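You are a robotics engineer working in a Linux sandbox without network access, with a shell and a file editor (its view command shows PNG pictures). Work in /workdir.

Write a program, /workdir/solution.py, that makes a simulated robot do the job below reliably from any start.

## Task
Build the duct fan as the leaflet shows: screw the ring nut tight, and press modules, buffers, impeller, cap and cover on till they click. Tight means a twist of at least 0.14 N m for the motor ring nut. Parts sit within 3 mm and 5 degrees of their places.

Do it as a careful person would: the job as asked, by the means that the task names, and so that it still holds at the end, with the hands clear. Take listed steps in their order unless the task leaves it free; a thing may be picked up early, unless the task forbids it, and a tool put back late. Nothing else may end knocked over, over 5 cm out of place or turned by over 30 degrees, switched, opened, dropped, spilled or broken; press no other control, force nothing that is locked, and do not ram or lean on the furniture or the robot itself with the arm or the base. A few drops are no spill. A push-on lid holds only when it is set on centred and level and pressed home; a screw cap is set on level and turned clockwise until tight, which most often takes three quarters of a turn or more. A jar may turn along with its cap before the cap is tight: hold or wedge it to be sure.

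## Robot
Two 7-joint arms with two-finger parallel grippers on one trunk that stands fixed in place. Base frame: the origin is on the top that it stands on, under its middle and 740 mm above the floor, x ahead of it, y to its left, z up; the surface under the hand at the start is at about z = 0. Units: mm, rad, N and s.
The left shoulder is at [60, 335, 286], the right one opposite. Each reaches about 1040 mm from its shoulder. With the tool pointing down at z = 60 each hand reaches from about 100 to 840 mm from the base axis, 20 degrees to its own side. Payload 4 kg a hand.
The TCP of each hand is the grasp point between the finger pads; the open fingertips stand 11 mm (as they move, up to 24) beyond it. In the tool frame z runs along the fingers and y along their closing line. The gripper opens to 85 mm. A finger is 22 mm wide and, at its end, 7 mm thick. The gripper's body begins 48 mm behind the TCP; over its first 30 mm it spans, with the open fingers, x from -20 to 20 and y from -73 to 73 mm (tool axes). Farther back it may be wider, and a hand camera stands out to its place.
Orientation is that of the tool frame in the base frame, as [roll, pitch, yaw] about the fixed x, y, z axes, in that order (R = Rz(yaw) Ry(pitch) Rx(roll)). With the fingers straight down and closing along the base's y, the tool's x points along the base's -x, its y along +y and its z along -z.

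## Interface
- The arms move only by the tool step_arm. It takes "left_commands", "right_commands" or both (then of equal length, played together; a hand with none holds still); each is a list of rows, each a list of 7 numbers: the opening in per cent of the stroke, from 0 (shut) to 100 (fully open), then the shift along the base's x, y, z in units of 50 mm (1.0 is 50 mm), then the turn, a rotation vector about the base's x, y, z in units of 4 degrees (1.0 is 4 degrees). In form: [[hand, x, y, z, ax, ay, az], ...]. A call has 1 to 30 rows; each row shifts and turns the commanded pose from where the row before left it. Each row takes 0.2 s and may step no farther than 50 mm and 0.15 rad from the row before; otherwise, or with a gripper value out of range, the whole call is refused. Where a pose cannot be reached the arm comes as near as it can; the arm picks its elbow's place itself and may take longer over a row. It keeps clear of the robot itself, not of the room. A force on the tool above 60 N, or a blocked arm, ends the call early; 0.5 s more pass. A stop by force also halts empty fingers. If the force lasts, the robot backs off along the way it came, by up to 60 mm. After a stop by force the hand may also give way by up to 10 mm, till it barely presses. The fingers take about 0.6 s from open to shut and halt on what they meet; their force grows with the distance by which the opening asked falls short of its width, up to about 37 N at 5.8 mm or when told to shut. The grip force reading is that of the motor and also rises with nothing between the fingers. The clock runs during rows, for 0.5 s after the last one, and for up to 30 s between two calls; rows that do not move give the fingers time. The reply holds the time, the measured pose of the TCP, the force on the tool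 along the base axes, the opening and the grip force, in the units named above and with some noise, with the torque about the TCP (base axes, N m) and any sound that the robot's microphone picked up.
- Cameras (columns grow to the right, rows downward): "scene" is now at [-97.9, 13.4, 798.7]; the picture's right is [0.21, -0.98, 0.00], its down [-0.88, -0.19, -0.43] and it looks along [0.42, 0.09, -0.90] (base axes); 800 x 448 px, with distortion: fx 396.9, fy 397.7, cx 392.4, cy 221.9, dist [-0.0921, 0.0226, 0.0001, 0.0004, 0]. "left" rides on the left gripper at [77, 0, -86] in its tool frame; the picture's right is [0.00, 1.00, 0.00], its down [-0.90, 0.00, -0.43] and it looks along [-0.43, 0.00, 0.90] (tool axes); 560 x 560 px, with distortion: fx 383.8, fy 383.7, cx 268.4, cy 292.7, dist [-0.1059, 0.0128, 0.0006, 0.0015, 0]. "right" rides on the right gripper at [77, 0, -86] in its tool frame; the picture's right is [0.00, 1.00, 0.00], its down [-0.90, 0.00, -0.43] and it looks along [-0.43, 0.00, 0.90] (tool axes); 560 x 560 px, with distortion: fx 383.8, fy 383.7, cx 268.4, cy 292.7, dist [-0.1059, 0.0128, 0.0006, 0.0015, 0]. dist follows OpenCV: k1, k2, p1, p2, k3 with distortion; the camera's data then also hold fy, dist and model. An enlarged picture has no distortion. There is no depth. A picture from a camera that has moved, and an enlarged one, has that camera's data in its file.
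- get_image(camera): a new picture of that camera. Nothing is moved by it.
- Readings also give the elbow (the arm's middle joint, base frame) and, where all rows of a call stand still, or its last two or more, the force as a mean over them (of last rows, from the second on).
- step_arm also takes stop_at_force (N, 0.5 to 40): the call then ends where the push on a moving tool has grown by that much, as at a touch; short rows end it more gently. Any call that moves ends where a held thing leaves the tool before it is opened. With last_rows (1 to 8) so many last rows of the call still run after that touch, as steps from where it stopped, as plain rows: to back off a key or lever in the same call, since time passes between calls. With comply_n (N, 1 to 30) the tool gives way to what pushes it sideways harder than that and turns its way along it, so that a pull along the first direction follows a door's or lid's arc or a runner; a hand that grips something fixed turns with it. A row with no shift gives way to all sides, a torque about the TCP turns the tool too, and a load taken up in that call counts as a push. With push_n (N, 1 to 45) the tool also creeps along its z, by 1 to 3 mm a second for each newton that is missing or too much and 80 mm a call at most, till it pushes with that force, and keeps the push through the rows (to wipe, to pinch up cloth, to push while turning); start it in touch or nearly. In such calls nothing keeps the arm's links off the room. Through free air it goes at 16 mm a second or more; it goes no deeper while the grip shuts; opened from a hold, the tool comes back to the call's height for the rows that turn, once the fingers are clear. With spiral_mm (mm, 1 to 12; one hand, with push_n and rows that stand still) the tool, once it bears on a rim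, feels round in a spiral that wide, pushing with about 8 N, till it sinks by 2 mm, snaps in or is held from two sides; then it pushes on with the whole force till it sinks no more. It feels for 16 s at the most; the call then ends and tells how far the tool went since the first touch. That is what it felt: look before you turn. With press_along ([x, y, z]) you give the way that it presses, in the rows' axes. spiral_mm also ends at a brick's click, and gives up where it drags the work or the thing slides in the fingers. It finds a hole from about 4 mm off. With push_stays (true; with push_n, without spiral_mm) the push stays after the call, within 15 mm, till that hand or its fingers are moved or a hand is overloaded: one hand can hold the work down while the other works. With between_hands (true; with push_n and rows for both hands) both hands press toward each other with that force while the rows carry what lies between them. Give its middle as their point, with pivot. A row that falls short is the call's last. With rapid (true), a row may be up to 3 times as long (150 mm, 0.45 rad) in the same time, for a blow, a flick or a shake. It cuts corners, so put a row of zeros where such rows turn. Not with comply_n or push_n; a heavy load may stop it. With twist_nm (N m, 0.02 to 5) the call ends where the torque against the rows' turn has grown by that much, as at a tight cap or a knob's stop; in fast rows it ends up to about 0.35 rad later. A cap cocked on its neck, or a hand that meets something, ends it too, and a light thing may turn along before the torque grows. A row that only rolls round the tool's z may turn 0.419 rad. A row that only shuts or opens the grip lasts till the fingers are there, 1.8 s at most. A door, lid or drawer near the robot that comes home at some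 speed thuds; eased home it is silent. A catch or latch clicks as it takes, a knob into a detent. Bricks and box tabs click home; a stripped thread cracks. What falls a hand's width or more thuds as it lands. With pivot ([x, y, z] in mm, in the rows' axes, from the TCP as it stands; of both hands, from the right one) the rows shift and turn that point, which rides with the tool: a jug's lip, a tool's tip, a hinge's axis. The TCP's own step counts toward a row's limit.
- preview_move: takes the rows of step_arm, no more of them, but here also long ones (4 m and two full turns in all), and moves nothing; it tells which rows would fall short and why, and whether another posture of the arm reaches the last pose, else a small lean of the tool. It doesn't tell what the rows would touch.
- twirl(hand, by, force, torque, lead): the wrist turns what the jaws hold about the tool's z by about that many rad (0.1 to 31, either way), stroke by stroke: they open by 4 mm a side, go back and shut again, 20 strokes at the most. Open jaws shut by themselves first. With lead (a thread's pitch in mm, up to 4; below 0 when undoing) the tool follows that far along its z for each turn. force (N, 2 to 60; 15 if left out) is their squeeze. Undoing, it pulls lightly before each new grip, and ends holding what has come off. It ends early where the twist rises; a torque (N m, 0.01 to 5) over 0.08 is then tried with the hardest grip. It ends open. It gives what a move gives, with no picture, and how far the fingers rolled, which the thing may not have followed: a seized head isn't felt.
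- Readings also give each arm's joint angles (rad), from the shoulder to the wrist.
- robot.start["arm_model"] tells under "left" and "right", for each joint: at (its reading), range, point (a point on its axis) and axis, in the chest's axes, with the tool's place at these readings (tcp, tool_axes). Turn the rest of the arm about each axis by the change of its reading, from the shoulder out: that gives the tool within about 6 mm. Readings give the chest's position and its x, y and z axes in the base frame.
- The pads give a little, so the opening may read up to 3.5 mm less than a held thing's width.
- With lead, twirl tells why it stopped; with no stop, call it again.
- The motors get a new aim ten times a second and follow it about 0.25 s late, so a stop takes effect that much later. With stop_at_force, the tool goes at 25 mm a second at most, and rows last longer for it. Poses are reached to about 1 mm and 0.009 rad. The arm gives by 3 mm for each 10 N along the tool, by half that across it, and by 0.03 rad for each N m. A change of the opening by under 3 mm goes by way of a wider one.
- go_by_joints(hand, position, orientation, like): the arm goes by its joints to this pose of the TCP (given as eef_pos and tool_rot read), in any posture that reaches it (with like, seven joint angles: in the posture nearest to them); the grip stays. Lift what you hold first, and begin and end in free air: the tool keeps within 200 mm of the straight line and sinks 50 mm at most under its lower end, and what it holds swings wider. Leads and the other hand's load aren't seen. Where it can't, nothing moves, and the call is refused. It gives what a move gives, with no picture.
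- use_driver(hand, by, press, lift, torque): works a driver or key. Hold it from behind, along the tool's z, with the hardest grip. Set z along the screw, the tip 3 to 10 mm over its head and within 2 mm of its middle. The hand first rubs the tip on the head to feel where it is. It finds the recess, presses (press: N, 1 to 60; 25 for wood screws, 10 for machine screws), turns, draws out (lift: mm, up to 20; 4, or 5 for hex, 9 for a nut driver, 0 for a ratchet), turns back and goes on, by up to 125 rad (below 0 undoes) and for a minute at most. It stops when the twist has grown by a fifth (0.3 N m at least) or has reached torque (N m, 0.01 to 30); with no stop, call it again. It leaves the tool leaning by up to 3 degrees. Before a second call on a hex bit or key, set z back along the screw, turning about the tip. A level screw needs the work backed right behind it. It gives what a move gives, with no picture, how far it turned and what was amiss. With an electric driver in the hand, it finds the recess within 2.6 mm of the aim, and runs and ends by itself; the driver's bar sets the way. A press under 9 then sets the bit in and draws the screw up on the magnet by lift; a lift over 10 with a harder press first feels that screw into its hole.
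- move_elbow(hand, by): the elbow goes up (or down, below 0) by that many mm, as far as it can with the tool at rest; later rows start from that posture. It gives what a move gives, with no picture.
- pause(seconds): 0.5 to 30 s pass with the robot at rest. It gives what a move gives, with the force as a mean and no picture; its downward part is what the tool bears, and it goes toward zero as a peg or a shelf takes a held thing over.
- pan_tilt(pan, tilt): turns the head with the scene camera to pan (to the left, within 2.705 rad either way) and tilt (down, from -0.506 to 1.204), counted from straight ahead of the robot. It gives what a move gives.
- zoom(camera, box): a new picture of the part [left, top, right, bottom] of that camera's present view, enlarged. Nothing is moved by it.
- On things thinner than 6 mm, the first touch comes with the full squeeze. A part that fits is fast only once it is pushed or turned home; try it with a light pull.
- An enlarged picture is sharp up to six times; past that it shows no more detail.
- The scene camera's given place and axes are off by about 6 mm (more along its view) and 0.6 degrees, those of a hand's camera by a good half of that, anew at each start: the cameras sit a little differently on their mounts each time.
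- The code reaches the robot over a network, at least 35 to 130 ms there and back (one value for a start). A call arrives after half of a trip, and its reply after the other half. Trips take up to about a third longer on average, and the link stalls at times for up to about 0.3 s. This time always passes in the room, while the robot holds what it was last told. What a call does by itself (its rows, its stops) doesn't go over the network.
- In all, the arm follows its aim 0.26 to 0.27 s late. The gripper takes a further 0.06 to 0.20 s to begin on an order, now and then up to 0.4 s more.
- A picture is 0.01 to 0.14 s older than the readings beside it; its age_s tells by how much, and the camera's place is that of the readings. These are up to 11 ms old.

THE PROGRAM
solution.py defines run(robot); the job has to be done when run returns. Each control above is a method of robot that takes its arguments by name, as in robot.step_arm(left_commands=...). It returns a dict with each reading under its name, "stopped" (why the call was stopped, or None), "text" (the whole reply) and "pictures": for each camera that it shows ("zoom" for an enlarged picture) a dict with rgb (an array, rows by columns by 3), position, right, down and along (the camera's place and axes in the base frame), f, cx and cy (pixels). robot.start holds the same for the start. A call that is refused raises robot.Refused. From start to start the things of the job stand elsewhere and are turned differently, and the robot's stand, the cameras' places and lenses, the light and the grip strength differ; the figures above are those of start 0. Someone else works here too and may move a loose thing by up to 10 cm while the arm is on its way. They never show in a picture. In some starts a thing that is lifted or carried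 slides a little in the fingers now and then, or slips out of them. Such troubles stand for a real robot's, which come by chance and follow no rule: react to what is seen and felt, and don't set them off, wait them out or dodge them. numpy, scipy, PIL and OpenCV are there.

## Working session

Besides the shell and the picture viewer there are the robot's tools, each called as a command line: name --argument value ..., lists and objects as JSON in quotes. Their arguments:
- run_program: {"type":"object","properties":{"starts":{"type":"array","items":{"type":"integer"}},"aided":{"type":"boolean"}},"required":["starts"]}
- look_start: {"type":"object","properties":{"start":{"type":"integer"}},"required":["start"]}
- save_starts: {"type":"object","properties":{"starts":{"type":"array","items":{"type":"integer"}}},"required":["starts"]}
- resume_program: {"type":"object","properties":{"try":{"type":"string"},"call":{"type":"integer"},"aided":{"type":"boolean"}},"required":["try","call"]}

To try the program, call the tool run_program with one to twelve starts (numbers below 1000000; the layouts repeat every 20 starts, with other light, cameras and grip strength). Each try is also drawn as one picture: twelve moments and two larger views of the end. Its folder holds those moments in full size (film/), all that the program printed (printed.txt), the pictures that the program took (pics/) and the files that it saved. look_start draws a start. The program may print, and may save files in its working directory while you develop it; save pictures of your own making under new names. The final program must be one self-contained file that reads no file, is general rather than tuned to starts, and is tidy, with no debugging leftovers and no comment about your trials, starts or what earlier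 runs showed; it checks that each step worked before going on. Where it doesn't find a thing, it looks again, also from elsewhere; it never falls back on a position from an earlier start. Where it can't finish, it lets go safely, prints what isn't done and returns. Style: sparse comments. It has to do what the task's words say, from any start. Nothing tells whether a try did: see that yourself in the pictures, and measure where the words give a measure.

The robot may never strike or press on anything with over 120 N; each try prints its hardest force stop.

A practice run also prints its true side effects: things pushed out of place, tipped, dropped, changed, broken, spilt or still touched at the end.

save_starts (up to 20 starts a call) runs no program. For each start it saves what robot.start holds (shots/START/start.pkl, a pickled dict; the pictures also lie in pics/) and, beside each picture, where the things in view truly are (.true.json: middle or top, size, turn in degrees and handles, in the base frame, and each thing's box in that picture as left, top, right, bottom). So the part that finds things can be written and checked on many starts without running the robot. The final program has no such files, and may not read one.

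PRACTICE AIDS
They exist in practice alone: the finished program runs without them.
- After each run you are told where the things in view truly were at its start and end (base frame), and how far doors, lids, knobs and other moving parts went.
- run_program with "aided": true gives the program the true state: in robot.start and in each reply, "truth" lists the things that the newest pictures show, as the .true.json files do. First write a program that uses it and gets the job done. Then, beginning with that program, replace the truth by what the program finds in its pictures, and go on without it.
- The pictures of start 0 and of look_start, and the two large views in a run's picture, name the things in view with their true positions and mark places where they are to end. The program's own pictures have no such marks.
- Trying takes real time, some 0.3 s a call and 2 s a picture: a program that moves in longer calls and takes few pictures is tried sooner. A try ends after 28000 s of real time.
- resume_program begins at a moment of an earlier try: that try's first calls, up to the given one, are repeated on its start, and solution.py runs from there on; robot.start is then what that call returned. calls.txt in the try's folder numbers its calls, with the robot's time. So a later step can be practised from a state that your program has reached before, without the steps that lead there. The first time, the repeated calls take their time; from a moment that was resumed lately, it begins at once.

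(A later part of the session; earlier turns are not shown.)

```bash
cd /workdir; wc -l src/*; cat src/a_geom.py src/b_models.py
```

```text
  243 src/a_geom.py
  130 src/b_models.py
  334 src/c_vision.py
  302 src/d_arm.py
  236 src/e_world.py
  137 src/f_plan.py
  271 src/g_job.py
 1653 total
"""Builds the duct fan. Every part is found by eye, measured in the fingers and fitted by feel.

Lengths are in mm, angles in rad, poses are 4 x 4 matrices in the base frame.
"""
import re
from dataclasses import dataclass
from functools import lru_cache
from itertools import combinations, islice, product

import cv2
import numpy as np
from scipy.optimize import least_squares
from scipy.spatial.transform import Rotation

X, Y, Z = np.eye(3)
DEG = np.pi / 180


class Trouble(Exception):
    """A step did not work out."""


class Blocked(Trouble):
    """The arm cannot go where it is asked to, and has not moved there."""


class Missing(Trouble):
    """A part is nowhere to be seen."""


# ---------------------------------------------------------------- geometry

def frame(position=(0, 0, 0), turn=(0, 0, 0)):
    """Poses from positions and rotation vectors."""
    position, turn = np.broadcast_arrays(np.asarray(position, float), np.asarray(turn, float))
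    pose = np.zeros(position.shape[:-1] + (4, 4))
    pose[..., :3, :3] = Rotation.from_rotvec(np.array(turn).reshape(-1, 3)).as_matrix().reshape(turn.shape + (3,))
    pose[..., :3, 3] = position
    pose[..., 3, 3] = 1
    return pose


def about(axis, angles):
    return frame(turn=np.multiply.outer(angles, axis))


def spins(count, period=2 * np.pi):
    return about(Z, np.arange(count) * period / count)


def from_axes(position, axes):
    return frame(position, Rotation.from_matrix(np.array(axes, float).T).as_rotvec())


def products(*poses):
    """Every product of one pose from each of the sets."""
    result = np.eye(4)[None]
    for factor in poses:
        result = (result[:, None] @ np.reshape(factor, (1, -1, 4, 4))).reshape(-1, 4, 4)
    return result


inv = np.linalg.inv


def place(pose):
    return pose[..., :3, 3]


def carry(pose, points):
    return np.atleast_2d(points) @ np.swapaxes(pose[..., :3, :3], -1, -2) + place(pose)[..., None, :]


def raised(pose, by):
    return frame(np.multiply.outer(by, Z)) @ pose


def rotation_of(pose):
    return Rotation.from_matrix(pose[..., :3, :3]).as_rotvec()


def length(v):
    return np.linalg.norm(v, axis=-1)


def unit(v):
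    return v / (length(v)[..., None] + 1e-12)


def dot(a, b):
    return np.sum(a * b, -1)


def angle_between(a, b):
    return np.arccos(np.clip(dot(unit(a), unit(b)), -1, 1))


def angle_about(axis, a, b):
    return np.arctan2(dot(axis, np.cross(a, b)), dot(a, b) - dot(a, axis) * dot(b, axis))


def pointing(position, way):
    """The pose at a position whose z axis is turned the shortest way to point along `way`."""
    return frame(position, unit(np.cross(Z, way) + 1e-9 * X) * angle_between(Z, way))


def lean(pose):
    """How far the z axis of a pose is off the vertical, pointing up."""
    return angle_between(pose[..., :3, 2], Z)


def outline(size, count):
    """Points, tangents and outward normals round a circle (a radius) or a rectangle (two half sides)."""
    if np.isscalar(size):
        a = np.arange(count) * 2 * np.pi / count
        normal = np.c_[np.cos(a), np.sin(a), 0 * a]
        points = normal * size
    else:
        normal = np.repeat([X, Y, -X, -Y], count // 4, axis=0)
        along = np.tile(np.linspace(-0.85, 0.85, count // 4), 4)
        points = (normal + np.cross(Z, normal) * along[:, None]) * [*size, 0]
    return points, np.cross(Z, normal), normal


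def outside(size, x, y):
    return np.hypot(x, y) - size if np.isscalar(size) else np.maximum(abs(x) - size[0], abs(y) - size[1])


@dataclass
class Solid:
    """An upright cylinder or box, perhaps hollow. It `shows` all its edges, only a bright top, or nothing."""
    size: object
    low: float
    high: float
    hole: object = None
    at: tuple = (0, 0)
    shows: str = 'all'
    opaque: bool = True

    def distance(self, points):
        x, y, z = points[..., 0] - self.at[0], points[..., 1] - self.at[1], points[..., 2]
        side = outside(self.size, x, y)
        if self.hole is not None:
            side = np.maximum(side, -outside(self.hole, x, y))
        end = np.maximum(self.low - z, z - self.high)
        return np.hypot(np.maximum(side, 0), np.maximum(end, 0)) + np.minimum(np.maximum(side, end), 0)

    def corners(self):
        if np.isscalar(self.size):
            ring = outline(self.size, 16)[0]
        else:
            ring = np.array([(x, y, 0) for x in (-1, 0, 1) for y in (-1, 0, 1) if x or y]) * [*self.size, 0]
        return np.vstack([ring + [*self.at, z] for z in (self.low, self.high)])

    def edges(self, eyes, step):
        """Yields points on the edges, their tangents, and the way to the darker side where that is known."""
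        if self.shows == 'nothing':
            return
        top = self.shows == 'top'
        for size, sign in (self.size, 1), (self.hole, -1):
            if size is not None:
                points, tangents, normals = outline(size, 4 * max(4, round(1.6 * np.mean(size) / step)))
                for z in [self.high] if top else [self.low, self.high]:
                    yield points + [*self.at, z], tangents, normals * sign * top
        if not top:
            if np.isscalar(self.size):
                way = eyes[:, :2] - self.at
                spread = np.arccos(np.minimum(1, self.size / length(way)))
                a = np.arctan2(way[:, 1], way[:, 0]) + np.outer([-1, 1], spread)
                feet = self.size * np.stack([np.cos(a), np.sin(a), 0 * a], -1)[:, :, None]
            else:
                feet = np.array([(x, y, 0) for x in (-1, 1) for y in (-1, 1)]) * [*self.size, 0]
            for foot in feet:
                yield foot + [*self.at, 0] + np.outer(np.arange(self.low + step / 2, self.high, step), Z), Z, 0 * Z


def polar(radius, angle, z):
    return np.stack(np.broadcast_arrays(radius * np.cos(angle), radius * np.sin(angle), z), -1)


@dataclass
class Line:
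    """An edge drawn through some points. Seen from above, it is `darker` to its left (1) or its right (-1)."""
    points: np.ndarray
    darker: int = 0

    def edges(self, eyes, step):
        for start, end in zip(self.points, self.points[1:]):
            count = max(1, round(length(end - start) / step))
            tangent = unit(end - start)
            yield np.linspace(start, end, 2 * count + 1)[1::2], tangent, self.darker * np.cross(Z, tangent)


class Shape:
    def __init__(self, *solids, lines=(), step=None):
        self.solids, self.lines = solids, tuple(lines)
        self.corners = np.vstack([solid.corners() for solid in solids])
        self.middle = (self.corners.min(0) + self.corners.max(0)) / 2
        self.radius = length(self.corners - self.middle).max()
        self.step = step or self.radius / 12

    def distance(self, points):
        return np.min([solid.distance(points) for solid in self.solids], axis=0)

    def edges(self, eyes):
        """The edges as seen from each of the eyes, and an evenly spaced choice of their points in sight."""
        pieces = [np.broadcast_arrays(*piece, eyes[:, None])[:3]
                  for source in self.solids + self.lines for piece in source.edges(eyes, self.step)]
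        points, tangents, darker = (np.concatenate(column, 1) for column in zip(*pieces))
        steps = np.geomspace(1, self.radius, 9)[:, None]
        rays = points[:, :, None] + unit(eyes[:, None] - points)[:, :, None] * steps
        clear = np.min([solid.distance(rays) for solid in self.solids if solid.opaque], axis=(0, 3)) > -0.08
        broadside = length(np.cross(tangents, unit(eyes[:, None] - points)))
        return points, tangents, darker, clear & (np.arange(points.shape[1]) * 0.618 % 1 < 1.3 * broadside)


def turned_over(shape):
    return frame(shape.middle, np.pi * Y) @ frame(-shape.middle)


def clearance(things, points, cap=40.0):
    """Distance of each point from the nearest of the (shape, pose) things, up to a cap."""
    flat = points.reshape(-1, 3)
    result = np.full(len(flat), cap)
    for shape, pose in things:
        near = length(flat - carry(pose, shape.middle)[0]) < shape.radius + cap
        if near.any():
            result[near] = np.minimum(result[near], shape.distance(carry(inv(pose), flat[near])))
    return result.reshape(points.shape[:-1])


def gap(shape, poses, things):
    """How near the shape, at each of the poses, comes to the things."""
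    room = clearance(things, carry(poses, shape.corners)).min(1)
    marks = np.vstack([carry(pose, other.corners) for other, pose in things])
    marks = marks[length(marks - place(poses).mean(0)) < 130 + length(np.ptp(place(poses), axis=0)) / 2]
    return np.minimum(room, clearance([(shape, np.eye(4))], carry(inv(poses), marks)).min(1, initial=np.inf))


def hidden(things, points, eye):
    """Whether one of the things is at each point or between it and the eye."""
    rays = points[:, None] + unit(eye - points)[:, None] * np.r_[0:12:2, 12:120:4][:, None]
    return clearance(things, rays, 1.0).min(1) < 0.4


# ---------------------------------------------------------------- the things

@dataclass
class Grip:
    """Pads `width` apart, centred on `centre`, with the fingertips `depth` beyond it."""
    width: float
    centre: tuple
    depth: float
    turns: np.ndarray


@dataclass(eq=False)
class Kind:
    """A part, with its origin under the middle of its foot.

    It meets its seat when its foot is at the height `entry`. It looks the same in so many
    `folds` of a turn (0: it is round), and if `keyed` it only fits in those.
    """
    name: str
    colour: str
    shape: Shape
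    grip: Grip
    seats: list
    entry: float
    folds: int = 0
    keyed: bool = False
    spare_grips: tuple = ()
    may_lie: bool = False
    reversible: bool = False
    clicks: bool = True


ROUND, ACROSS, ENDS = spins(24), spins(2), spins(2) @ about(Z, np.pi / 2)
BOARD_TOP, PLATE_TOP = 9, 68
PEGS = [(x, y) for x in (-66, 66) for y in (-66, 66)]


def module(name, colour, half, seat, screws=()):
    slots = [side * (half - 3.5 - 2.5 * k) for side in (-1, 1) for k in range(3) if not screws]
    vents = [Line(np.array([(x + 0.53 * edge, y, 22) for y in (-6, 6)]), edge) for x in slots for edge in (-1, 1)]
    heads = [Solid(3.2, 22, 22.8, at=(x, 0)) for x in screws] or [Solid(5.05, 22, 22.7, shows='top')]
    shape = Shape(Solid((half - 0.23, 8.75), 0, 22), *heads, lines=vents)
    spare = Grip(18, (0, 0, 11), 4, ACROSS), Grip(2 * half, (0, 0, 11), 4, ENDS)
    return Kind(name, colour, shape, Grip(18, (0, 0, 15), 5, ACROSS), [seat], 74.2, 2, True, spare, True)


def blade(angle):
    sweep = np.linspace(-1, 1, 6)
    return Line(np.vstack([polar(25, angle - 0.29, 3), polar(44, angle + 0.35 * sweep, 7.4 + 5.25 * sweep),
                           polar(25, angle + 0.29, 11.8)]))


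MOTOR = Kind('motor', 'steel',
             Shape(Solid(22, 0, 12.4), Solid(22, 12.4, 28.2), Solid(22, 28.2, 41.5), Solid(20.5, 41.5, 42.4, shows='top'),
                   Solid(5.85, 42.4, 47.2), Solid(2.95, 47.2, 78.5)),
             Grip(6, (0, 0, 62), 11, ROUND), [frame((0, 0, 33))], 64,
             spare_grips=(Grip(44, (0, 0, 26), 8, ROUND),), may_lie=True, clicks=False)
NUT = Kind('ring nut', 'dark', Shape(Solid(27.13, 0, 12, hole=24), Solid(26.3, 10.1, 13.2, hole=7.83)),
           Grip(54.5, (0, 0, 8.5), 4, ROUND), [frame((0, 0, 65))], 80, may_lie=True, clicks=False)
TERMINAL = module('terminal block', 'orange', 20, frame((67, 0, PLATE_TOP), Z * np.pi / 2), screws=(-13, 0, 13))
HUMIDITY = module('humidity module', 'blue', 16, frame((0, -67, PLATE_TOP)))
TIMER = module('timer module', 'green', 24, frame((0, 67, PLATE_TOP)))
BUFFER = Kind('rubber buffer', 'black', Shape(Solid(8.92, 0, 15.8, hole=3.73)),
              Grip(18, (0, 0, 12), 5, ROUND), [frame((*peg, PLATE_TOP)) for peg in PEGS], 79,
              may_lie=True, reversible=True)
IMPELLER = Kind('impeller', 'teal',
                Shape(Solid(19.85, 0, 24, shows='top'), Solid(3.25, 24, 24.1),
                      Solid(44, 0, 13, hole=19, shows='nothing', opaque=False),
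                      lines=map(blade, np.arange(7) * 2 * np.pi / 7)),
                Grip(39.5, (0, 0, 19.5), 4.5, ROUND), [frame((0, 0, 80))], 112, 7)
CAP = Kind('shaft cap', 'red', Shape(Solid(12, 0, 9.75), Solid(9, 9.75, 14, shows='top')),
           Grip(24, (0, 0, 8), 4, ROUND), [frame((0, 0, 104))], 112, may_lie=True)
RING = Kind('air guide ring', 'dark', Shape(Solid(50.46, 0, 37, hole=47.1)),
            Grip(3.5, (0, 48.8, 33), 5, ROUND), [frame((0, 0, PLATE_TOP))], 72.5, reversible=True, clicks=False)
COVER = Kind('cover', 'white',
             Shape(Solid((86, 86), 0, 56.5), Solid(21.9, 56.5, 70, shows='top'),
                   lines=[Line(polar(61.9, np.linspace(0.1, 0.68, 5) + k * np.pi / 4, 56.5), 1) for k in range(8)], step=6),
             Grip(44, (0, 0, 65), 5, ROUND), [frame((0, 0, PLATE_TOP))], 73.3, 4, True)
ORDER = MOTOR, NUT, TERMINAL, HUMIDITY, TIMER, BUFFER, IMPELLER, CAP, RING, COVER

HOUSING = Shape(Solid((86, 86), 0, PLATE_TOP, hole=46.85, shows='nothing'),
                Solid((82.4, 82.4), PLATE_TOP, 73.3, (80.3, 80.3), shows='top'),
                Solid(52.97, PLATE_TOP, 72.5, 50.85, shows='top'),
                Solid(25.46, 0, 63.9, 22.13, shows='top'),
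                Solid((11.77, 22.64), PLATE_TOP, 74.2, (9.33, 20.27), (67, 0), 'top'),
                Solid((18.54, 11.77), PLATE_TOP, 74.2, (16.29, 9.33), (0, -67), 'top'),
                Solid((26.53, 11.77), PLATE_TOP, 74.2, (24.28, 9.33), (0, 67), 'top'),
                *(Solid(3.15, PLATE_TOP, 78.7, at=peg, shows='top') for peg in PEGS), step=5)
CRADLE = Shape(*(Solid((26, 26), 0, PLATE_TOP, at=(x, y)) for x in (-73, 73) for y in (-73, 73)))
BOARD = Solid((180, 450), -50, BOARD_TOP, at=(50, 0))
BENCH = Shape(BOARD, Solid((1500, 1500), -100, 0))
WALLS = Shape(Solid((1000, 1500), 0, 1500, hole=(900, 648), at=(-430, 0)))
LEAFLET = Shape(Solid((110, 250), 0, 270, at=(355, 0)))
POLE = Shape(Solid((40, 20), 0, 400, at=(-22, 0)), Solid((95, 40), 400, 900, at=(-95, 0)))
POLE_FOOT = Shape(Solid(47, 0, 70), Solid((80, 24), 75, 130))

# Logarithmic red and blue against green, and the range of brightness against that of the board.
COLOURS = {'board': (-0.115, 0.15, -3, 3), 'wood': (0.175, -0.28, -3, 3), 'steel': (0, 0, -0.7, 3),
           'dark': (0, 0, -3, 0.2), 'black': (0, 0, -3, -0.6), 'white': (0, 0, 0.35, 3),
           'blue': (-0.3, 0.38, -3, 3), 'green': (-0.46, -0.36, -3, 3), 'red': (1.08, 0.06, -3, 3),
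           'teal': (-0.62, 0.05, -3, 3), 'orange': (0.6, -0.65, -3, 3)}


def tip(width):
    """How far the fingertips stand beyond the TCP at an opening."""
    return 11 + (np.sqrt(57.1 ** 2 - (width / 2 - 4.9) ** 2) - 43) * 13 / 13.9


@lru_cache(None)
def fingers(width):
    end = tip(width)
    blocks = [(11, 0, 7.5, 37.5, 0), (11, 7.5, 15, 37.5, 7), (19.5, 0, 33, 57, 36)]
    return Shape(Solid((20, 73), -100, -48),
                 *(Solid((half, (far - near) / 2), end - back, end - front, at=(0, side * (width + near + far) / 2))
                   for half, near, far, back, front in blocks for side in (-1, 1)))


WRIST = Shape(Solid(38, -170, -100), Solid(42, -260, -215), Solid((18, 14), -121, -83, at=(82, 0)),
              Solid((19, 46), -168, -142, at=(54, 0)), Solid((14, 15), -125, -82, at=(-43, 0)))


@lru_cache(None)
def hand(width):
    return Shape(*fingers(width).solids, *WRIST.solids)


DOWN = about(Y, np.pi)
CLUTTER = 100  # no loose part stands higher
```

```bash
cd /workdir; cat src/c_vision.py
```

```text
# ---------------------------------------------------------------- pictures

def camera_pose(picture):
    return from_axes(picture['position'], [picture[axis] for axis in ('right', 'down', 'along')])


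def ball(centre, radius):
    return centre + radius * np.vstack([outline(1.0, 8)[0], Z * 0.7, -Z * 0.7])


def sample(image, pixels):
    return cv2.remap(image, pixels.astype(np.float32), None, cv2.INTER_LINEAR, borderMode=cv2.BORDER_REPLICATE)


class View:
    """A picture without distortion. The things in `screens` may hide what is looked at."""

    def __init__(self, rgb, pose, f, centre):
        self.rgb, self.pose, self.f, self.centre = rgb, pose, f, np.array(centre, float)
        self.log = np.log(rgb.astype(np.float32) + 14)
        self.screens = []
        self.blurred = {}

    def smooth(self, sigma):
        sigma = round(1.25 ** round(np.log(sigma) / np.log(1.25)), 2)
        if sigma not in self.blurred:
            self.blurred[sigma] = cv2.GaussianBlur(self.log, (0, 0), sigma)
        return self.blurred[sigma]

    @property
    def eye(self):
        return place(self.pose)

    def project(self, points):
        seen = (points - self.eye) @ self.pose[:3, :3]
        return self.centre + self.f * seen[..., :2] / seen[..., 2:]

    def ray(self, pixels):
        flat = (pixels - self.centre) / self.f
        return unit(flat @ self.pose[:3, :2].T + self.pose[:3, 2])

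    def at_height(self, pixels, z):
        ray = self.ray(pixels)
        return self.eye + ray * ((z - self.eye[2]) / ray[..., 2])[..., None]

    def scale(self, point):
        """Pixels per mm at a point."""
        return self.f / dot(point - self.eye, self.pose[:3, 2])

    def holds(self, pixels):
        return ((pixels > 3) & (pixels < np.array(self.rgb.shape[1::-1]) - 4)).all(-1)

    def behind(self, things, points):
        """Which of the points are seen within the outline of one of the things."""
        mask = np.zeros(self.rgb.shape[:2], np.uint8)
        for shape, pose in things:
            for solid in shape.solids:
                corners = carry(pose, solid.corners())
                if self.scale(corners).min() > 0:
                    cv2.fillConvexPoly(mask, cv2.convexHull(self.project(corners).clip(-9999, 9999).astype(np.int32)), 1)
        return sample(mask, self.project(points)) > 0

    def edges(self, shape, poses):
        """For each pose: edge points, their pixels, the normals there, the side that is darker, and what is in sight."""
        points, tangents, darker, shown = shape.edges(carry(inv(poses), self.eye[None])[:, 0])
        pixels = self.project(carry(poses, points))
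        normals = unit(self.project(carry(poses, points + 0.1 * tangents)) - pixels)[..., ::-1] * [1, -1]
        polarity = np.sign(dot(self.project(carry(poses, points + 0.1 * darker)) - pixels, normals))
        return points, pixels, normals, polarity, shown

    def match(self, shape, poses, reach, grain=None):
        """How well the edges of each pose show in the picture when shifted by up to `reach` mm.

        Gives the scores by shift, and the shifts in pixels.
        """
        grain = grain or shape.radius / 22
        pitch = max(1.0, grain * self.scale(carry(poses[0], shape.middle)[0]))
        _, pixels, normals, polarity, shown = self.edges(shape, poses)
        shown &= self.holds(pixels)
        span = int(np.ceil(reach * self.scale(carry(poses[0], shape.middle)[0]) / pitch))
        low = pixels.min((0, 1)) - (span + 2) * pitch
        cells = np.round((pixels - low) / pitch).astype(int)
        grid = low + pitch * np.stack(np.meshgrid(*map(np.arange, cells.max((0, 1)) + span + 3)), -1)
        image = sample(self.smooth(max(0.6, 0.55 * pitch)), grid)
        down, right = np.gradient(image, axis=(0, 1))
        responses = []
        for a in np.arange(12) * np.pi / 12:
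            across, along = right * np.cos(a) + down * np.sin(a), down * np.cos(a) - right * np.sin(a)
            strength = np.maximum(length(across) - 1.5 * length(along), 0) * self.holds(grid)
            strength = (0.5 * strength / (strength + 0.04) + 0.6 * strength / (strength + 0.25)).astype(np.float32)
            responses.append([strength, strength * (across.sum(2) < 0), strength * (across.sum(2) > 0)])
        responses = np.array([[cv2.GaussianBlur(r, (0, 0), 0.8) for r in trio] for trio in responses])
        windows = np.lib.stride_tricks.sliding_window_view(responses, (2 * span + 1,) * 2, axis=(2, 3))
        turn = np.round(np.arctan2(normals[..., 1], normals[..., 0]) * 12 / np.pi).astype(int) % 24
        sides = (polarity * np.where(turn < 12, 1, -1)).astype(int)
        scores = [(windows[t[s] % 12, side[s], c[s, 1] - span, c[s, 0] - span].sum(0) - 0.1 * s.sum()) / len(s)
                  for t, side, c, s in zip(turn, sides, cells, shown)]
        shifts = np.stack(np.meshgrid(*[np.arange(-span, span + 1) * pitch] * 2), -1)
        return np.reshape(scores, (len(poses), -1)), shifts.reshape(-1, 2)

    def nearest_edges(self, pixels, normals, polarity, reach, sigma):
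        """How far along each normal the picture has an edge, and how clear it is."""
        t = np.arange(-int(2 * reach / sigma) - 3, int(2 * reach / sigma) + 4) * sigma / 2
        lines = pixels[:, None] + t[:, None] * normals[:, None]
        aside = normals[:, None, ::-1] * [1, -1] * 2 * sigma
        profile = sum(sample(self.smooth(sigma), lines + k * aside) for k in (-1, 0, 1)) / 3
        slope, t = profile[:, 4:] - profile[:, :-4], t[2:-2]
        strength = length(slope) * (polarity[:, None] * slope.sum(2) <= 0)
        before, middle, after = strength[:, :-2], strength[:, 1:-1], strength[:, 2:]
        peaks = middle * ((middle >= before) & (middle > after))
        best = np.arange(len(pixels)), np.argmax(peaks / (peaks + 0.25) * np.exp(-(t[1:-1] / reach) ** 2), axis=1)
        vertex = (before - after)[best] / (2 * (before - 2 * middle + after)[best] - 1e-9)
        return t[1:-1][best[1]] + np.clip(vertex, -1, 1) * sigma / 2, peaks[best] ** 2 / (peaks[best] ** 2 + 0.07 ** 2)


@dataclass
class Fit:
    pose: np.ndarray
    support: float
    evidence: float


FREE = np.array([20, 20, 20, 0.5, 0.5, 0.5])
UPRIGHT = np.array([20, 20, 20, 0.002, 0.002, 0.5])
LEVEL = np.array([5, 5, 5, 0.01, 0.01, 0.01])


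def fit(shape, pose, views, reaches, slack=FREE, axes=np.eye(4)):
    """Moves the pose until the shape's edges lie on those in the views, sought within each reach in turn.

    `slack` is how far the pose is expected to shift and turn, along and about the given axes.
    Several views may each be off by a little.
    """
    stiffness = np.r_[slack, np.full(2 * len(views), 0.25 if len(views) > 1 else 0.001)] ** -2.0
    moved = np.zeros(len(stiffness))
    free = [None] * len(views)
    for turn, reach in enumerate(reaches):
        middle = carry(pose, shape.middle)[0]
        normal_matrix, pull, agreement = np.diag(stiffness), -moved * stiffness, []
        for index, view in enumerate(views):
            points, pixels, normals, polarity, shown = (a[0] for a in view.edges(shape, pose[None]))
            points = carry(pose, points)
            if turn in (0, len(reaches) // 2):
                free[index] = ~hidden(view.screens, points, view.eye)
            use = shown & free[index] & view.holds(pixels)
            if use.sum() < 8:
                continue
            points, pixels, normals, scale = points[use], pixels[use], normals[use], view.scale(middle)
            own = slice(6 + 2 * index, 8 + 2 * index)
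            sigma = max(0.8, 0.12 * scale, reach * scale / 10)
            offset, clear = view.nearest_edges(pixels + moved[own] * scale, normals, polarity[use],
                                               max(2.0, reach * scale), sigma)
            weight = clear / (1 + (offset / max(0.8, 0.45 * reach * scale)) ** 2) ** 2
            shifts = np.stack([dot(view.project(points + 0.01 * a) - pixels, normals) for a in np.eye(3)], -1)
            shifts /= 0.01 * scale
            rates = np.zeros((len(points), len(moved)))
            rates[:, :6] = np.c_[shifts @ axes[:3, :3], np.cross(points - middle, shifts) @ axes[:3, :3]]
            rates[:, own] = normals
            trust = weight / (0.5 + 0.5 * reach) ** 2
            normal_matrix += rates.T @ (rates * trust[:, None])
            pull += rates.T @ (trust * offset / scale)
            agreement.append(weight)
            view.dbg = pixels + moved[own] * scale, weight, moved[own] * scale  # DEV
        step = np.linalg.solve(normal_matrix, pull)
        moved += step
        pose = frame(middle + axes[:3, :3] @ step[:3], axes[:3, :3] @ step[3:6]) @ frame(-middle) @ pose
    agreement = np.concatenate([np.zeros(4), *agreement])
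    return Fit(pose, agreement.mean(), (agreement - 0.3).sum())


def crossing(views, pixels, guess):
    """The point nearest to the rays through one pixel of each view; the guess gives what they leave open."""
    across = [np.eye(3) - np.outer(ray, ray) for ray in map(View.ray, views, pixels)]
    pull = sum(a @ (view.eye - guess) for a, view in zip(across, views))
    return guess + np.linalg.solve(sum(across) + 1e-3 * np.eye(3), pull)


def search(shape, poses, views, reach, tries, slack=FREE, grain=None, axes=np.eye(4)):
    """Fits the shape from the most promising of the poses, each sought within `reach` mm; best fit first."""
    middles = carry(poses, shape.middle)[:, 0]
    scores, seen = 0, []
    for view in views:
        by_shift, shifts = view.match(shape, poses, reach, grain)
        scores = scores + by_shift.max(1)
        seen.append(view.project(middles) + shifts[by_shift.argmax(1)])
    size = grain or shape.radius / 22
    fits = []
    for index in np.argsort(-scores)[:tries]:
        pixels = [pixel[index] for pixel in seen]
        found = crossing(views, pixels, middles[index])
        reaches = np.geomspace(3.5 * size, 0.8, 9)
        fits.append(fit(shape, frame(found - middles[index]) @ poses[index], views, reaches, slack, axes))
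    return sorted(fits, key=lambda f: -f.evidence)


def sight_housing(view, housing):
    """The housing as it appears in one view, sought widely."""
    nearer = frame(np.outer(np.arange(-21, 22, 3.5), unit(view.eye - carry(housing, HOUSING.middle)[0])))
    starts = products(nearer, housing, about(Z, np.array([-0.8, 0, 0.8]) * DEG))
    found = search(HOUSING, starts, [view], 26, 3, LEVEL * 2, 0.7)[0]
    return fit(HOUSING, found.pose, [view], [1.2, 1, 0.8, 0.6, 0.6], LEVEL)


def calibrate(sightings, housing):
    """From (view, apparent pose) pairs of the housing: the correction to the camera's mount, and the true pose."""
    marks = np.vstack([outline(80.0, 8)[0], 0 * Z]) + 72 * Z

    def unknowns(x):
        return frame(x[:3], x[3:6] / 1000), housing @ frame(x[6:9], Z * x[9] / 1000)

    def misfit(x):
        correction, pose = unknowns(x)
        errors = [view.project(carry(view.pose @ inv(view.pose @ correction) @ pose, marks))
                  - view.project(carry(apparent, marks)) for view, apparent in sightings]
        return np.r_[np.ravel(errors), x[:6] / 15, x[8] / 1.5]

    return unknowns(least_squares(misfit, np.zeros(10), loss='soft_l1').x)


def postures(kind):
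    """The ways a part may lie, in groups: upright, propped up, on a side, upside down."""
    yaws = spins(round(36 / kind.folds), 2 * np.pi / kind.folds) if kind.folds else np.eye(4)[None]
    if kind is COVER:
        return [yaws, products(yaws, about(X, np.pi))]
    groups = [yaws, products(frame(turn=outline(15 * DEG, 8)[0]), yaws)]
    if kind.keyed:
        groups += [products(yaws, about(axis, np.pi / 2)) for axis in (X, -X, Y, -Y)]
    elif kind.may_lie:
        groups += [products(spins(12, np.pi), about(axis, np.pi / 2)) for axis in ([Y] if kind.reversible else [Y, -Y])]
    return groups if kind.reversible else groups + [products(yaws, about(X, np.pi))]


def resting(shape, poses, spot):
    """The poses, moved so that the shape's middle is over the spot and its lowest point level with it."""
    middles = carry(poses, shape.middle)[..., 0, :]
    lowest = carry(poses, shape.corners)[..., 2].min(-1)
    return frame(spot - middles * [1, 1, 0] - np.multiply.outer(lowest, Z)) @ poses


def recognise(kind, spot, views, reach, convincing):
    """The best fit of a part that lies near the spot, for each group of postures; the likeliest first."""
    upright, *others = (resting(kind.shape, group, spot) for group in postures(kind))
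    fits = search(kind.shape, upright, views, reach, 3, UPRIGHT)[:1]
    if fits[0].support < convincing:
        fits += [search(kind.shape, group, views, reach, 3)[0] for group in others]
    recognise.dbg = list(fits)  # DEV
    return sorted(fits, key=lambda f: -f.evidence - (10 + 0.1 * abs(f.evidence)) * (f is fits[0]))


def floor_at(bench, points):
    """The height of the board or the table under the points."""
    return BOARD_TOP * (BOARD.distance(carry(inv(bench), points) * [1, 1, 0]) < 0)


def level_with(view, housing):
    """The housing's pose, moved along the line of sight to its proper height."""
    plate = view.at_height(view.project(carry(housing, Z * PLATE_TOP)[0]), PLATE_TOP)
    return frame(plate * [1, 1, 0], rotation_of(housing) * Z)


def find_housing(view):
    """Looks for the housing all over a picture of the table."""
    fits = [search(HOUSING, products(frame((x, y, 0)), about(Z, np.array([-3, 0, 3]) * DEG)), [view], 60, 1, LEVEL, 2)[0]
            for x in (220, 320, 420) for y in range(-300, 301, 100)]
    return level_with(view, max(fits, key=lambda f: f.evidence).pose)


class Survey:
    """The table from above, pieced together from views in which the `screens` are left out."""
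    PITCH = 2.0

    def __init__(self, views, bench):
        self.views, self.bench = views, bench
        x, y = np.arange(-60, place(bench)[0] + 330, self.PITCH), place(bench)[1] + np.arange(-650, 650, self.PITCH)
        self.grid = np.stack(np.meshgrid(x, y, [12.0]), -1)[:, :, 0]
        on_board = floor_at(bench, self.grid)[..., None] > 0
        plain = np.where(on_board, [*COLOURS['board'][:2], 0], [*COLOURS['wood'][:2], 0.16])
        self.colour, self.source = plain.copy(), np.full(plain.shape[:2], -1)
        margin = np.zeros(plain.shape[:2])
        for index, view in enumerate(views):
            pixels = view.project(self.grid)
            inside = np.minimum(pixels, view.rgb.shape[1::-1] - pixels).min(-1) - 3
            inside *= (view.scale(self.grid) > 0) & ~view.behind(view.screens, self.grid)
            if (inside > 0).any():
                colour = sample(view.smooth(1.0), pixels) @ np.array([(1, -1, 0), (0, -1, 1), (1 / 3,) * 3]).T
                colour -= np.median((colour - plain)[inside > 0], axis=0)
                better = inside > margin
                self.colour[better], self.source[better], margin[better] = colour[better], index, inside[better]
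        shaded = self.colour[..., 2] < -0.3
        off_board = BOARD.distance(carry(inv(bench), self.grid)) > 4
        misfits = {name: length(self.colour[..., :2] - tint[:2]) for name, tint in COLOURS.items()}
        misfits['board'] += 0.2 * shaded + off_board
        self.nearest = np.min(list(misfits.values()), axis=0)

    def strike_out(self, shape, pose):
        for index, view in enumerate(self.views):
            covered = cv2.dilate(view.behind([(shape, pose)], self.grid).astype(np.uint8), np.ones((7, 7)))
            self.source[(covered > 0) & (self.source == index)] = -1

    def patches(self, kind):
        """Yields where the part's colour is densest: the density, the spot on the floor, and the view."""
        *tint, darkest, brightest = COLOURS[kind.colour]
        shade = self.colour[..., 2]
        mask = (length(self.colour[..., :2] - tint) <= self.nearest) & (darkest < shade) & (shade < brightest)
        mask = cv2.morphologyEx((mask & (self.source >= 0)).astype(np.float32), cv2.MORPH_OPEN, np.ones((2, 2)))
        size = kind.shape.radius / self.PITCH
        disc = cv2.getStructuringElement(cv2.MORPH_ELLIPSE, (2 * round(0.9 * size) + 1,) * 2)
        density = cv2.GaussianBlur(cv2.filter2D(mask, -1, disc / disc.sum()), (0, 0), size / 4)
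        while density.max() > 0.07:
            cell = np.unravel_index(density.argmax(), density.shape)
            distance = length(self.grid - self.grid[cell])
            view = self.views[self.source.flat[np.argmin(np.where(self.source >= 0, distance, np.inf))]]
            spot = view.at_height(view.project(self.grid[cell]), 5 + kind.shape.middle[2])
            yield density[cell], np.r_[spot[:2], floor_at(self.bench, spot[None])], view
            density[distance < 1.3 * kind.shape.radius] = 0

    def find(self, kind, unless=()):
        """The pose of the likeliest part of this kind, if any, leaving out the spots given."""
        best, best_score = None, 0.42
        patches = (patch for patch in self.patches(kind) if all(length(patch[1] - spot) > 25 for spot in unless))
        for density, spot, view in islice(patches, 6):
            found = recognise(kind, spot, [view], 4 + 0.45 * kind.shape.radius, 0.45)[0]
            score = found.support + 0.4 * min(density, 0.5)
            if score > best_score:
                middle = carry(found.pose, kind.shape.middle)[0]
                height = middle[2] - carry(found.pose, kind.shape.corners)[:, 2].min()
                under = view.at_height(view.project(middle), spot[2] + height) - height * Z
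                best, best_score = resting(kind.shape, found.pose, under), score
            if score > 0.68:
                break
        self.dbg = best_score  # DEV
        return best
```

```bash
cd /workdir; cat src/d_arm.py
```

```text
# ---------------------------------------------------------------- the robot

class Chain:
    """Kinematics of an arm with its elbow up."""

    def __init__(self, model, chest):
        self.zero, self.limits = np.array(model['at']), np.array(model['range'])
        self.points, self.axes = np.array(model['point']) + chest, unit(np.array(model['axis'], float))
        self.tool = from_axes(np.add(model['tcp'], chest), model['tool_axes'])
        self.shoulder = self.points[1]
        self.upper, self.fore, self.hand = length(np.diff([*self.points[1::2], place(self.tool)], axis=0))

    def forward(self, angles):
        """The tool poses, and the points and axes of the joints."""
        pose, points, axes = np.tile(np.eye(4), (len(angles), 1, 1)), [], []
        for point, axis, angle in zip(self.points, self.axes, (angles - self.zero).T):
            points.append(carry(pose, point[None])[:, 0])
            axes.append(pose[:, :3, :3] @ axis)
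            pose = pose @ frame(point, np.outer(angle, axis)) @ frame(-point)
        return pose @ self.tool, np.stack(points, 1), np.stack(axes, 1)

    def inverse(self, poses):
        """The joint angles, and how far they stay from their limits (below 0 when out of reach)."""
        wrist = place(poses) - self.hand * poses[:, :3, 2]
        span = wrist - self.shoulder
        far = length(span)
        q = np.zeros((len(poses), 7))
        q[:, 0] = np.arctan2(span[:, 1], span[:, 0]) * self.axes[0, 2]
        q[:, 3] = np.arccos(np.clip((far ** 2 - self.upper ** 2 - self.fore ** 2) / (2 * self.upper * self.fore),
                                    -0.95, 0.98))
        q[:, 1] = np.arccos(span[:, 2] / far) - np.arcsin(np.clip(self.fore * np.sin(q[:, 3]) / far, -1, 1))
        q[:, 5] = 1
        used = [0, 1, 3]
        for _ in range(4):
            _, points, axes = self.forward(q)
            rates = np.cross(axes[:, used], points[:, 5:6] - points[:, used])
            step = np.linalg.solve(rates @ rates.transpose(0, 2, 1) + 100 * np.eye(3),
                                   rates @ (wrist - points[:, 5])[..., None])
            q[:, used] += np.clip(step[..., 0], -0.5, 0.5)
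        for joint, column in (4, 2), (5, 2), (6, 0):
            now, points, axes = self.forward(q)
            q[:, joint] += angle_about(axes[:, joint], now[:, :3, column], poses[:, :3, column])
        return q, np.where(length(points[:, 5] - wrist) < 3, self.margin(q), -1)

    def follow(self, angles, poses, steps=6):
        """The same for going straight on to the poses, which the robot does with the least motion of its joints."""
        q = angles.copy()
        for remaining in range(steps, 0, -1):
            now, points, axes = self.forward(q)
            rates = np.concatenate([np.cross(axes, place(now)[:, None] - points) / 300, axes], 2)
            way = np.c_[(place(poses) - place(now)) / 300, rotation_of(poses @ inv(now))] / remaining
            q += (rates @ np.linalg.solve(rates.transpose(0, 2, 1) @ rates + 1e-4 * np.eye(6), way[..., None]))[..., 0]
        return q, np.where(length(place(self.forward(q)[0]) - place(poses)) < 6, self.margin(q), -1)

    def margin(self, angles):
        return (np.minimum(angles - self.limits[:, 0], self.limits[:, 1] - angles) - [0, 0, 0, 0, 0, 0, 0.2]).min(1)


class Link:
    """The robot and its latest readings; `latched` tells whether the last latch heard took or let go."""

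    def __init__(self, robot):
        self.robot, self.state, self.latched = robot, dict(robot.start), False

    def call(self, name, **arguments):
        try:
            reply = getattr(self.robot, name)(**arguments)
        except self.robot.Refused as refusal:
            raise Blocked(f'{name} was refused: {refusal}') from None
        self.state.update(reply)
        for sound in re.findall('snap|click|pop', ' '.join(re.findall('heard:.*', reply['text']))):
            self.latched = sound != 'pop'
        return reply


class Camera:
    def __init__(self, link, name):
        self.link, self.name = link, name
        self.lens = link.state['pictures'][name]
        self.correction = np.eye(4)

    def zoom(self, pose, points):
        """An enlarged picture of the points, from the camera that stands at the pose."""
        height, width = self.lens['rgb'].shape[:2]
        seen = carry(inv(pose), points)
        flat = np.clip(seen[:, :2] / np.maximum(seen[:, 2:], 1), -1.3, 1.3)
        pixels = flat * (1 + self.lens['dist'][0] * dot(flat, flat))[:, None] * self.lens['f']
        pixels += self.lens['cx'], self.lens['cy']
        size = np.array([width, height])
        half = size / 2 * np.clip((np.ptp(pixels, axis=0) / size).max(), 1 / 6, 1)
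        middle = np.clip((pixels.min(0) + pixels.max(0)) / 2, half, size - half)
        box = np.r_[middle - half, middle + half].round().astype(int).tolist()
        picture = self.link.call('zoom', camera=self.name, box=box)['pictures']['zoom']
        return View(picture['rgb'], camera_pose(picture) @ self.correction, picture['f'], (picture['cx'], picture['cy']))


class Arm:
    def __init__(self, link, side, world):
        self.link, self.side, self.world = link, side, world
        self.chain = Chain(link.state['arm_model'][side], np.array(link.state['chest position']))
        self.camera = Camera(link, side)
        self.pose = self.aim = self.measured()
        self.mount = inv(self.pose) @ camera_pose(self.camera.lens)
        self.asked = 85.0
        self.load = None
        self.housing = None

    def read(self, name):
        return np.array(self.link.state[f'{self.side}_{name}'], float)

    def measured(self):
        return frame(self.read('eef_pos'), Rotation.from_euler('xyz', self.read('tool_rot')).as_rotvec())

    def move(self, aim, name, **arguments):
        """Makes a call that should leave the commanded pose at `aim`; tells whether it ran to its end."""
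        stopped = self.link.call(name, **arguments)['stopped']
        self.pose = self.measured()
        astray = length(place(self.pose) - place(aim)) > 3 or length(rotation_of(self.pose @ inv(aim))) > 0.04
        self.aim = self.pose if stopped or astray or 'push_n' in arguments else aim
        if self.load and (self.read('opening') < 2 or 'left the tool' in str(stopped)):
            self.world.lose(self)
            raise Trouble('the part is not between the fingers')
        return not stopped

    @property
    def opening(self):
        return float(np.clip(self.read('opening').round(), 0, 85))

    def outline(self):
        """Points on the hand and on what it holds, in the tool frame."""
        points = [hand(self.opening).corners]
        if self.load:
            points.append(carry(self.load.pose, self.load.kind.shape.corners))
        return np.vstack(points)

    def body(self):
        """The arm as it stands now, as things."""
        joints = self.chain.forward(self.read('joint angles')[None])[1][0]
        ends = [joints[1] * [1, 1, 0], *joints[1::2], place(self.pose) - 190 * self.pose[:3, 2]]
        links = [(Shape(Solid(52, -35, length(end - start) + 35)), pointing(start, end - start))
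                 for start, end in zip(ends, ends[1:])]
        return links + [(hand(self.opening), self.pose)]

    def obstacles(self, *without):
        return self.world.obstacles(self, without)

    def room_for_links(self, angles):
        points = self.chain.forward(angles)[1]
        along = np.linspace(points[:, 3], points[:, 5], 5, axis=1)
        along = np.concatenate([along, (points[:, 1:2] + points[:, 3:4]) / 2], axis=1)
        return clearance(self.world.tall(self), along, 100.0).min(1) - 52

    def assess(self, poses, *onward):
        """Joint angles for the poses, and a cost of being there and going straight on; infinite where the arm can't."""
        states = [self.chain.inverse(poses)]
        for further in onward:
            states.append(self.chain.follow(states[-1][0], further))
        cost = 0
        for angles, margin in states:
            room = self.room_for_links(angles)
            strain = 8 * np.maximum(0.4 - margin, 0) + np.maximum(25 - room, 0) / 10
            cost += np.where((margin > 0.03) & (room > 5), strain, np.inf)
        return states[0][0], cost

    def effort(self, angles):
        return abs(angles - self.read('joint angles')).max(1)

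    def play(self, steps, **options):
        """Runs rows of (shift, turn); tells whether they ran to their end."""
        for batch in np.split(np.array(steps, float), range(30, len(steps), 30)):
            rows = np.c_[np.full(len(batch), min(self.asked / 0.85, 100)), batch / np.repeat([50, 4 * DEG], 3)]
            way = batch.sum(0)
            aim = frame(place(self.aim) + way[:3], way[3:]) @ frame(turn=rotation_of(self.aim))
            if not self.move(aim, 'step_arm', **{f'{self.side}_commands': rows.tolist()}, **options):
                return False
        return True

    def way_to(self, pose):
        return np.r_[place(pose) - place(self.aim), rotation_of(pose @ inv(self.aim))]

    def glide(self, pose):
        way = self.way_to(pose)
        t = np.linspace(0, 1, 1 + int(np.ceil(max(2, length(way[:3]) / 22, length(way[3:]) / 0.075))))
        return self.play(np.outer(np.diff(t ** 3 * (10 - 15 * t + 6 * t * t)), way))

    def feel(self, pose, force, step=4.0):
        """Moves slowly towards the pose; tells whether it got there without a touch."""
        way = self.way_to(pose)
        count = int(np.ceil(max(1, length(way[:3]) / step, length(way[3:]) / 0.04)))
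        return self.play([way / count] * count, stop_at_force=force)

    def rest(self, rows, **options):
        return self.play(np.zeros((rows, 6)), **options)

    def open(self, width):
        width = min(width, 85.0)
        if width != self.asked:
            self.asked = width
            self.rest(1)

    def twirl(self, by, **options):
        """Turns the held thing along its thread; gives how far, and whether it then resisted."""
        self.move(self.aim, 'twirl', hand=self.side, by=by, lead=1.5 * np.sign(by), **options)
        self.aim, self.asked = self.pose, self.opening if by > 0 else 0
        return abs(self.link.state['fingers rolled']), 'twist' in str(self.link.state['stopped'])

    def rise(self, height=CLUTTER + 15):
        """Goes straight up till the hand and its load are above a height."""
        missing = height - carry(self.pose, self.outline())[:, 2].min()
        if missing > 3 and not self.glide(raised(self.aim, missing)):
            raise Trouble('the hand was stopped on its way up')

    def travel(self, goal):
        """Goes through free air to the pose, rising or drawing the arm in where the direct way is blocked."""
        start, here = self.read('joint angles'), self.pose
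        end = self.chain.inverse(goal[None])[0][0]
        drawn_in = self.chain.forward(np.array([(q[0], 0.15, 0, 1.7, 0, np.pi - 1.85, q[6]) for q in (start, end)]))[0]
        stops = np.array([here, raised(here, 90), *drawn_in, raised(goal, 90), goal])
        angles, cost = self.assess(stops)
        angles[0] = start
        points, things = self.outline(), self.obstacles()

        @lru_cache(None)
        def room_on(first, second):
            path = np.linspace(angles[first], angles[second], 24)
            swept = carry(self.chain.forward(path)[0], points)
            room = np.minimum(clearance(things, swept).min(1), self.room_for_links(path))
            lowest = swept[..., 2].min(1)
            if np.isinf(cost[second]) or lowest.min() < min(CLUTTER + 10, lowest[0], lowest[-1]) - 12:
                return -np.inf
            return np.inf if room.min() > room[0] - 1 and room[-1] > 5 else room.min()

        routes = [[0, *by_way_of, 5] for count in range(5) for by_way_of in combinations(range(1, 5), count)]
        route = next((route for margin in (20, 10, 2) for route in routes
                      if all(room_on(*leg) > margin for leg in zip(route, route[1:]))), None)
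        if route is None:
            raise Blocked('there is no free way')
        for stop, like in zip(stops[route][1:], angles[route][1:]):
            if not self.move(stop, 'go_by_joints', hand=self.side, position=place(stop).tolist(), like=like.tolist(),
                             orientation=Rotation.from_matrix(stop[:3, :3]).as_euler('xyz').tolist()):
                raise Trouble(f'the {self.side} arm was stopped on its way')

    def zoom(self, points):
        mount = self.mount @ self.camera.correction
        view = self.camera.zoom(self.pose @ mount, points)
        self.pose = view.pose @ inv(mount)
        view.screens = [(fingers(self.opening), self.pose)]
        return view

    def zoom_on(self, shape, pose, margin):
        return self.zoom(np.vstack([carry(pose, shape.corners) + shift for shift in outline(float(margin), 4)[0]]))

    def approach(self, target, radius, earlier=(), distance=205, turned=0.0, slant=(0, 35 * DEG)):
        """Aims the camera at a ball round the target, from a side that the earlier views have not shown.

        The camera is also `turned` at least that far from each of them; `slant` bounds the
        angle between its line of sight and the vertical.
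        """
        distance = max(distance, 3.3 * radius)
        aside = max(0.0, 0.5 - np.arcsin(radius / distance))
        aims = unit(np.array([(np.tan(a), -0.23, 1) for a in (-aside, 0, aside)]))
        aims = np.vstack([aims * distance * far for far in (1, 1.3, 1.7)])
        leans = frame(turn=np.array([0 * X, X, -X, Y, -Y, 1.7 * X, -1.7 * X]) * 20 * DEG)
        level = frame(target, Z * angle_about(Z, Y, self.pose[:3, 1]))
        cameras = products(level, spins(12), leans, DOWN, frame(turn=rotation_of(self.mount)), frame(-aims))
        poses, sight = cameras @ inv(self.mount), place(cameras) - target
        angles, cost = self.assess(poses)
        cost += 0.7 * self.effort(angles) + 0.8 * lean(poses @ DOWN) + 3 * (length(sight) / distance - 1)
        cost += 10 * abs(angle_between(sight, Z) - np.clip(angle_between(sight, Z), *slant))
        for view in earlier:
            cost += 12 * np.maximum(33 * DEG - angle_between(sight, view.eye - target), 0)
            cost += 3 * np.maximum(turned - length(rotation_of(inv(view.pose) @ cameras)), 0)
        best = np.argsort(cost)[:250]
        poses, sight, cost = poses[best], sight[best], cost[best]
        things, body = self.obstacles(), carry(poses, self.outline())
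        cost[(clearance(things, body).min(1) < 15) | (body[..., 2].min(1) < CLUTTER)] = np.inf
        around = target + outline(0.6 * radius, 6)[0]
        lines = around[:, None] + unit(sight)[:, None, None] * np.arange(radius, distance, 8)[:, None]
        cost += 4 * (clearance(things, lines, 2.0).min(2) < 0).mean(1)
        self.first_way(poses, cost)
        return self

    def first_way(self, poses, cost):
        """Travels to the cheapest of the poses that it can get to, and gives its index."""
        for index in np.argsort(cost)[:12]:
            if not np.isfinite(cost[index]):
                break
            try:
                self.travel(poses[index])
                return index
            except Blocked:
                continue
        raise Blocked(f'the {self.side} arm cannot get there')

    def park(self):
        if length(place(self.pose) - place(self.world.home(self))) > 30:
            self.rise()
            poses = self.world.home(self) @ spins(12)
            angles, cost = self.assess(poses)
            self.first_way(poses, cost + abs(angles[:, 6]) / 2 + self.effort(angles))
```

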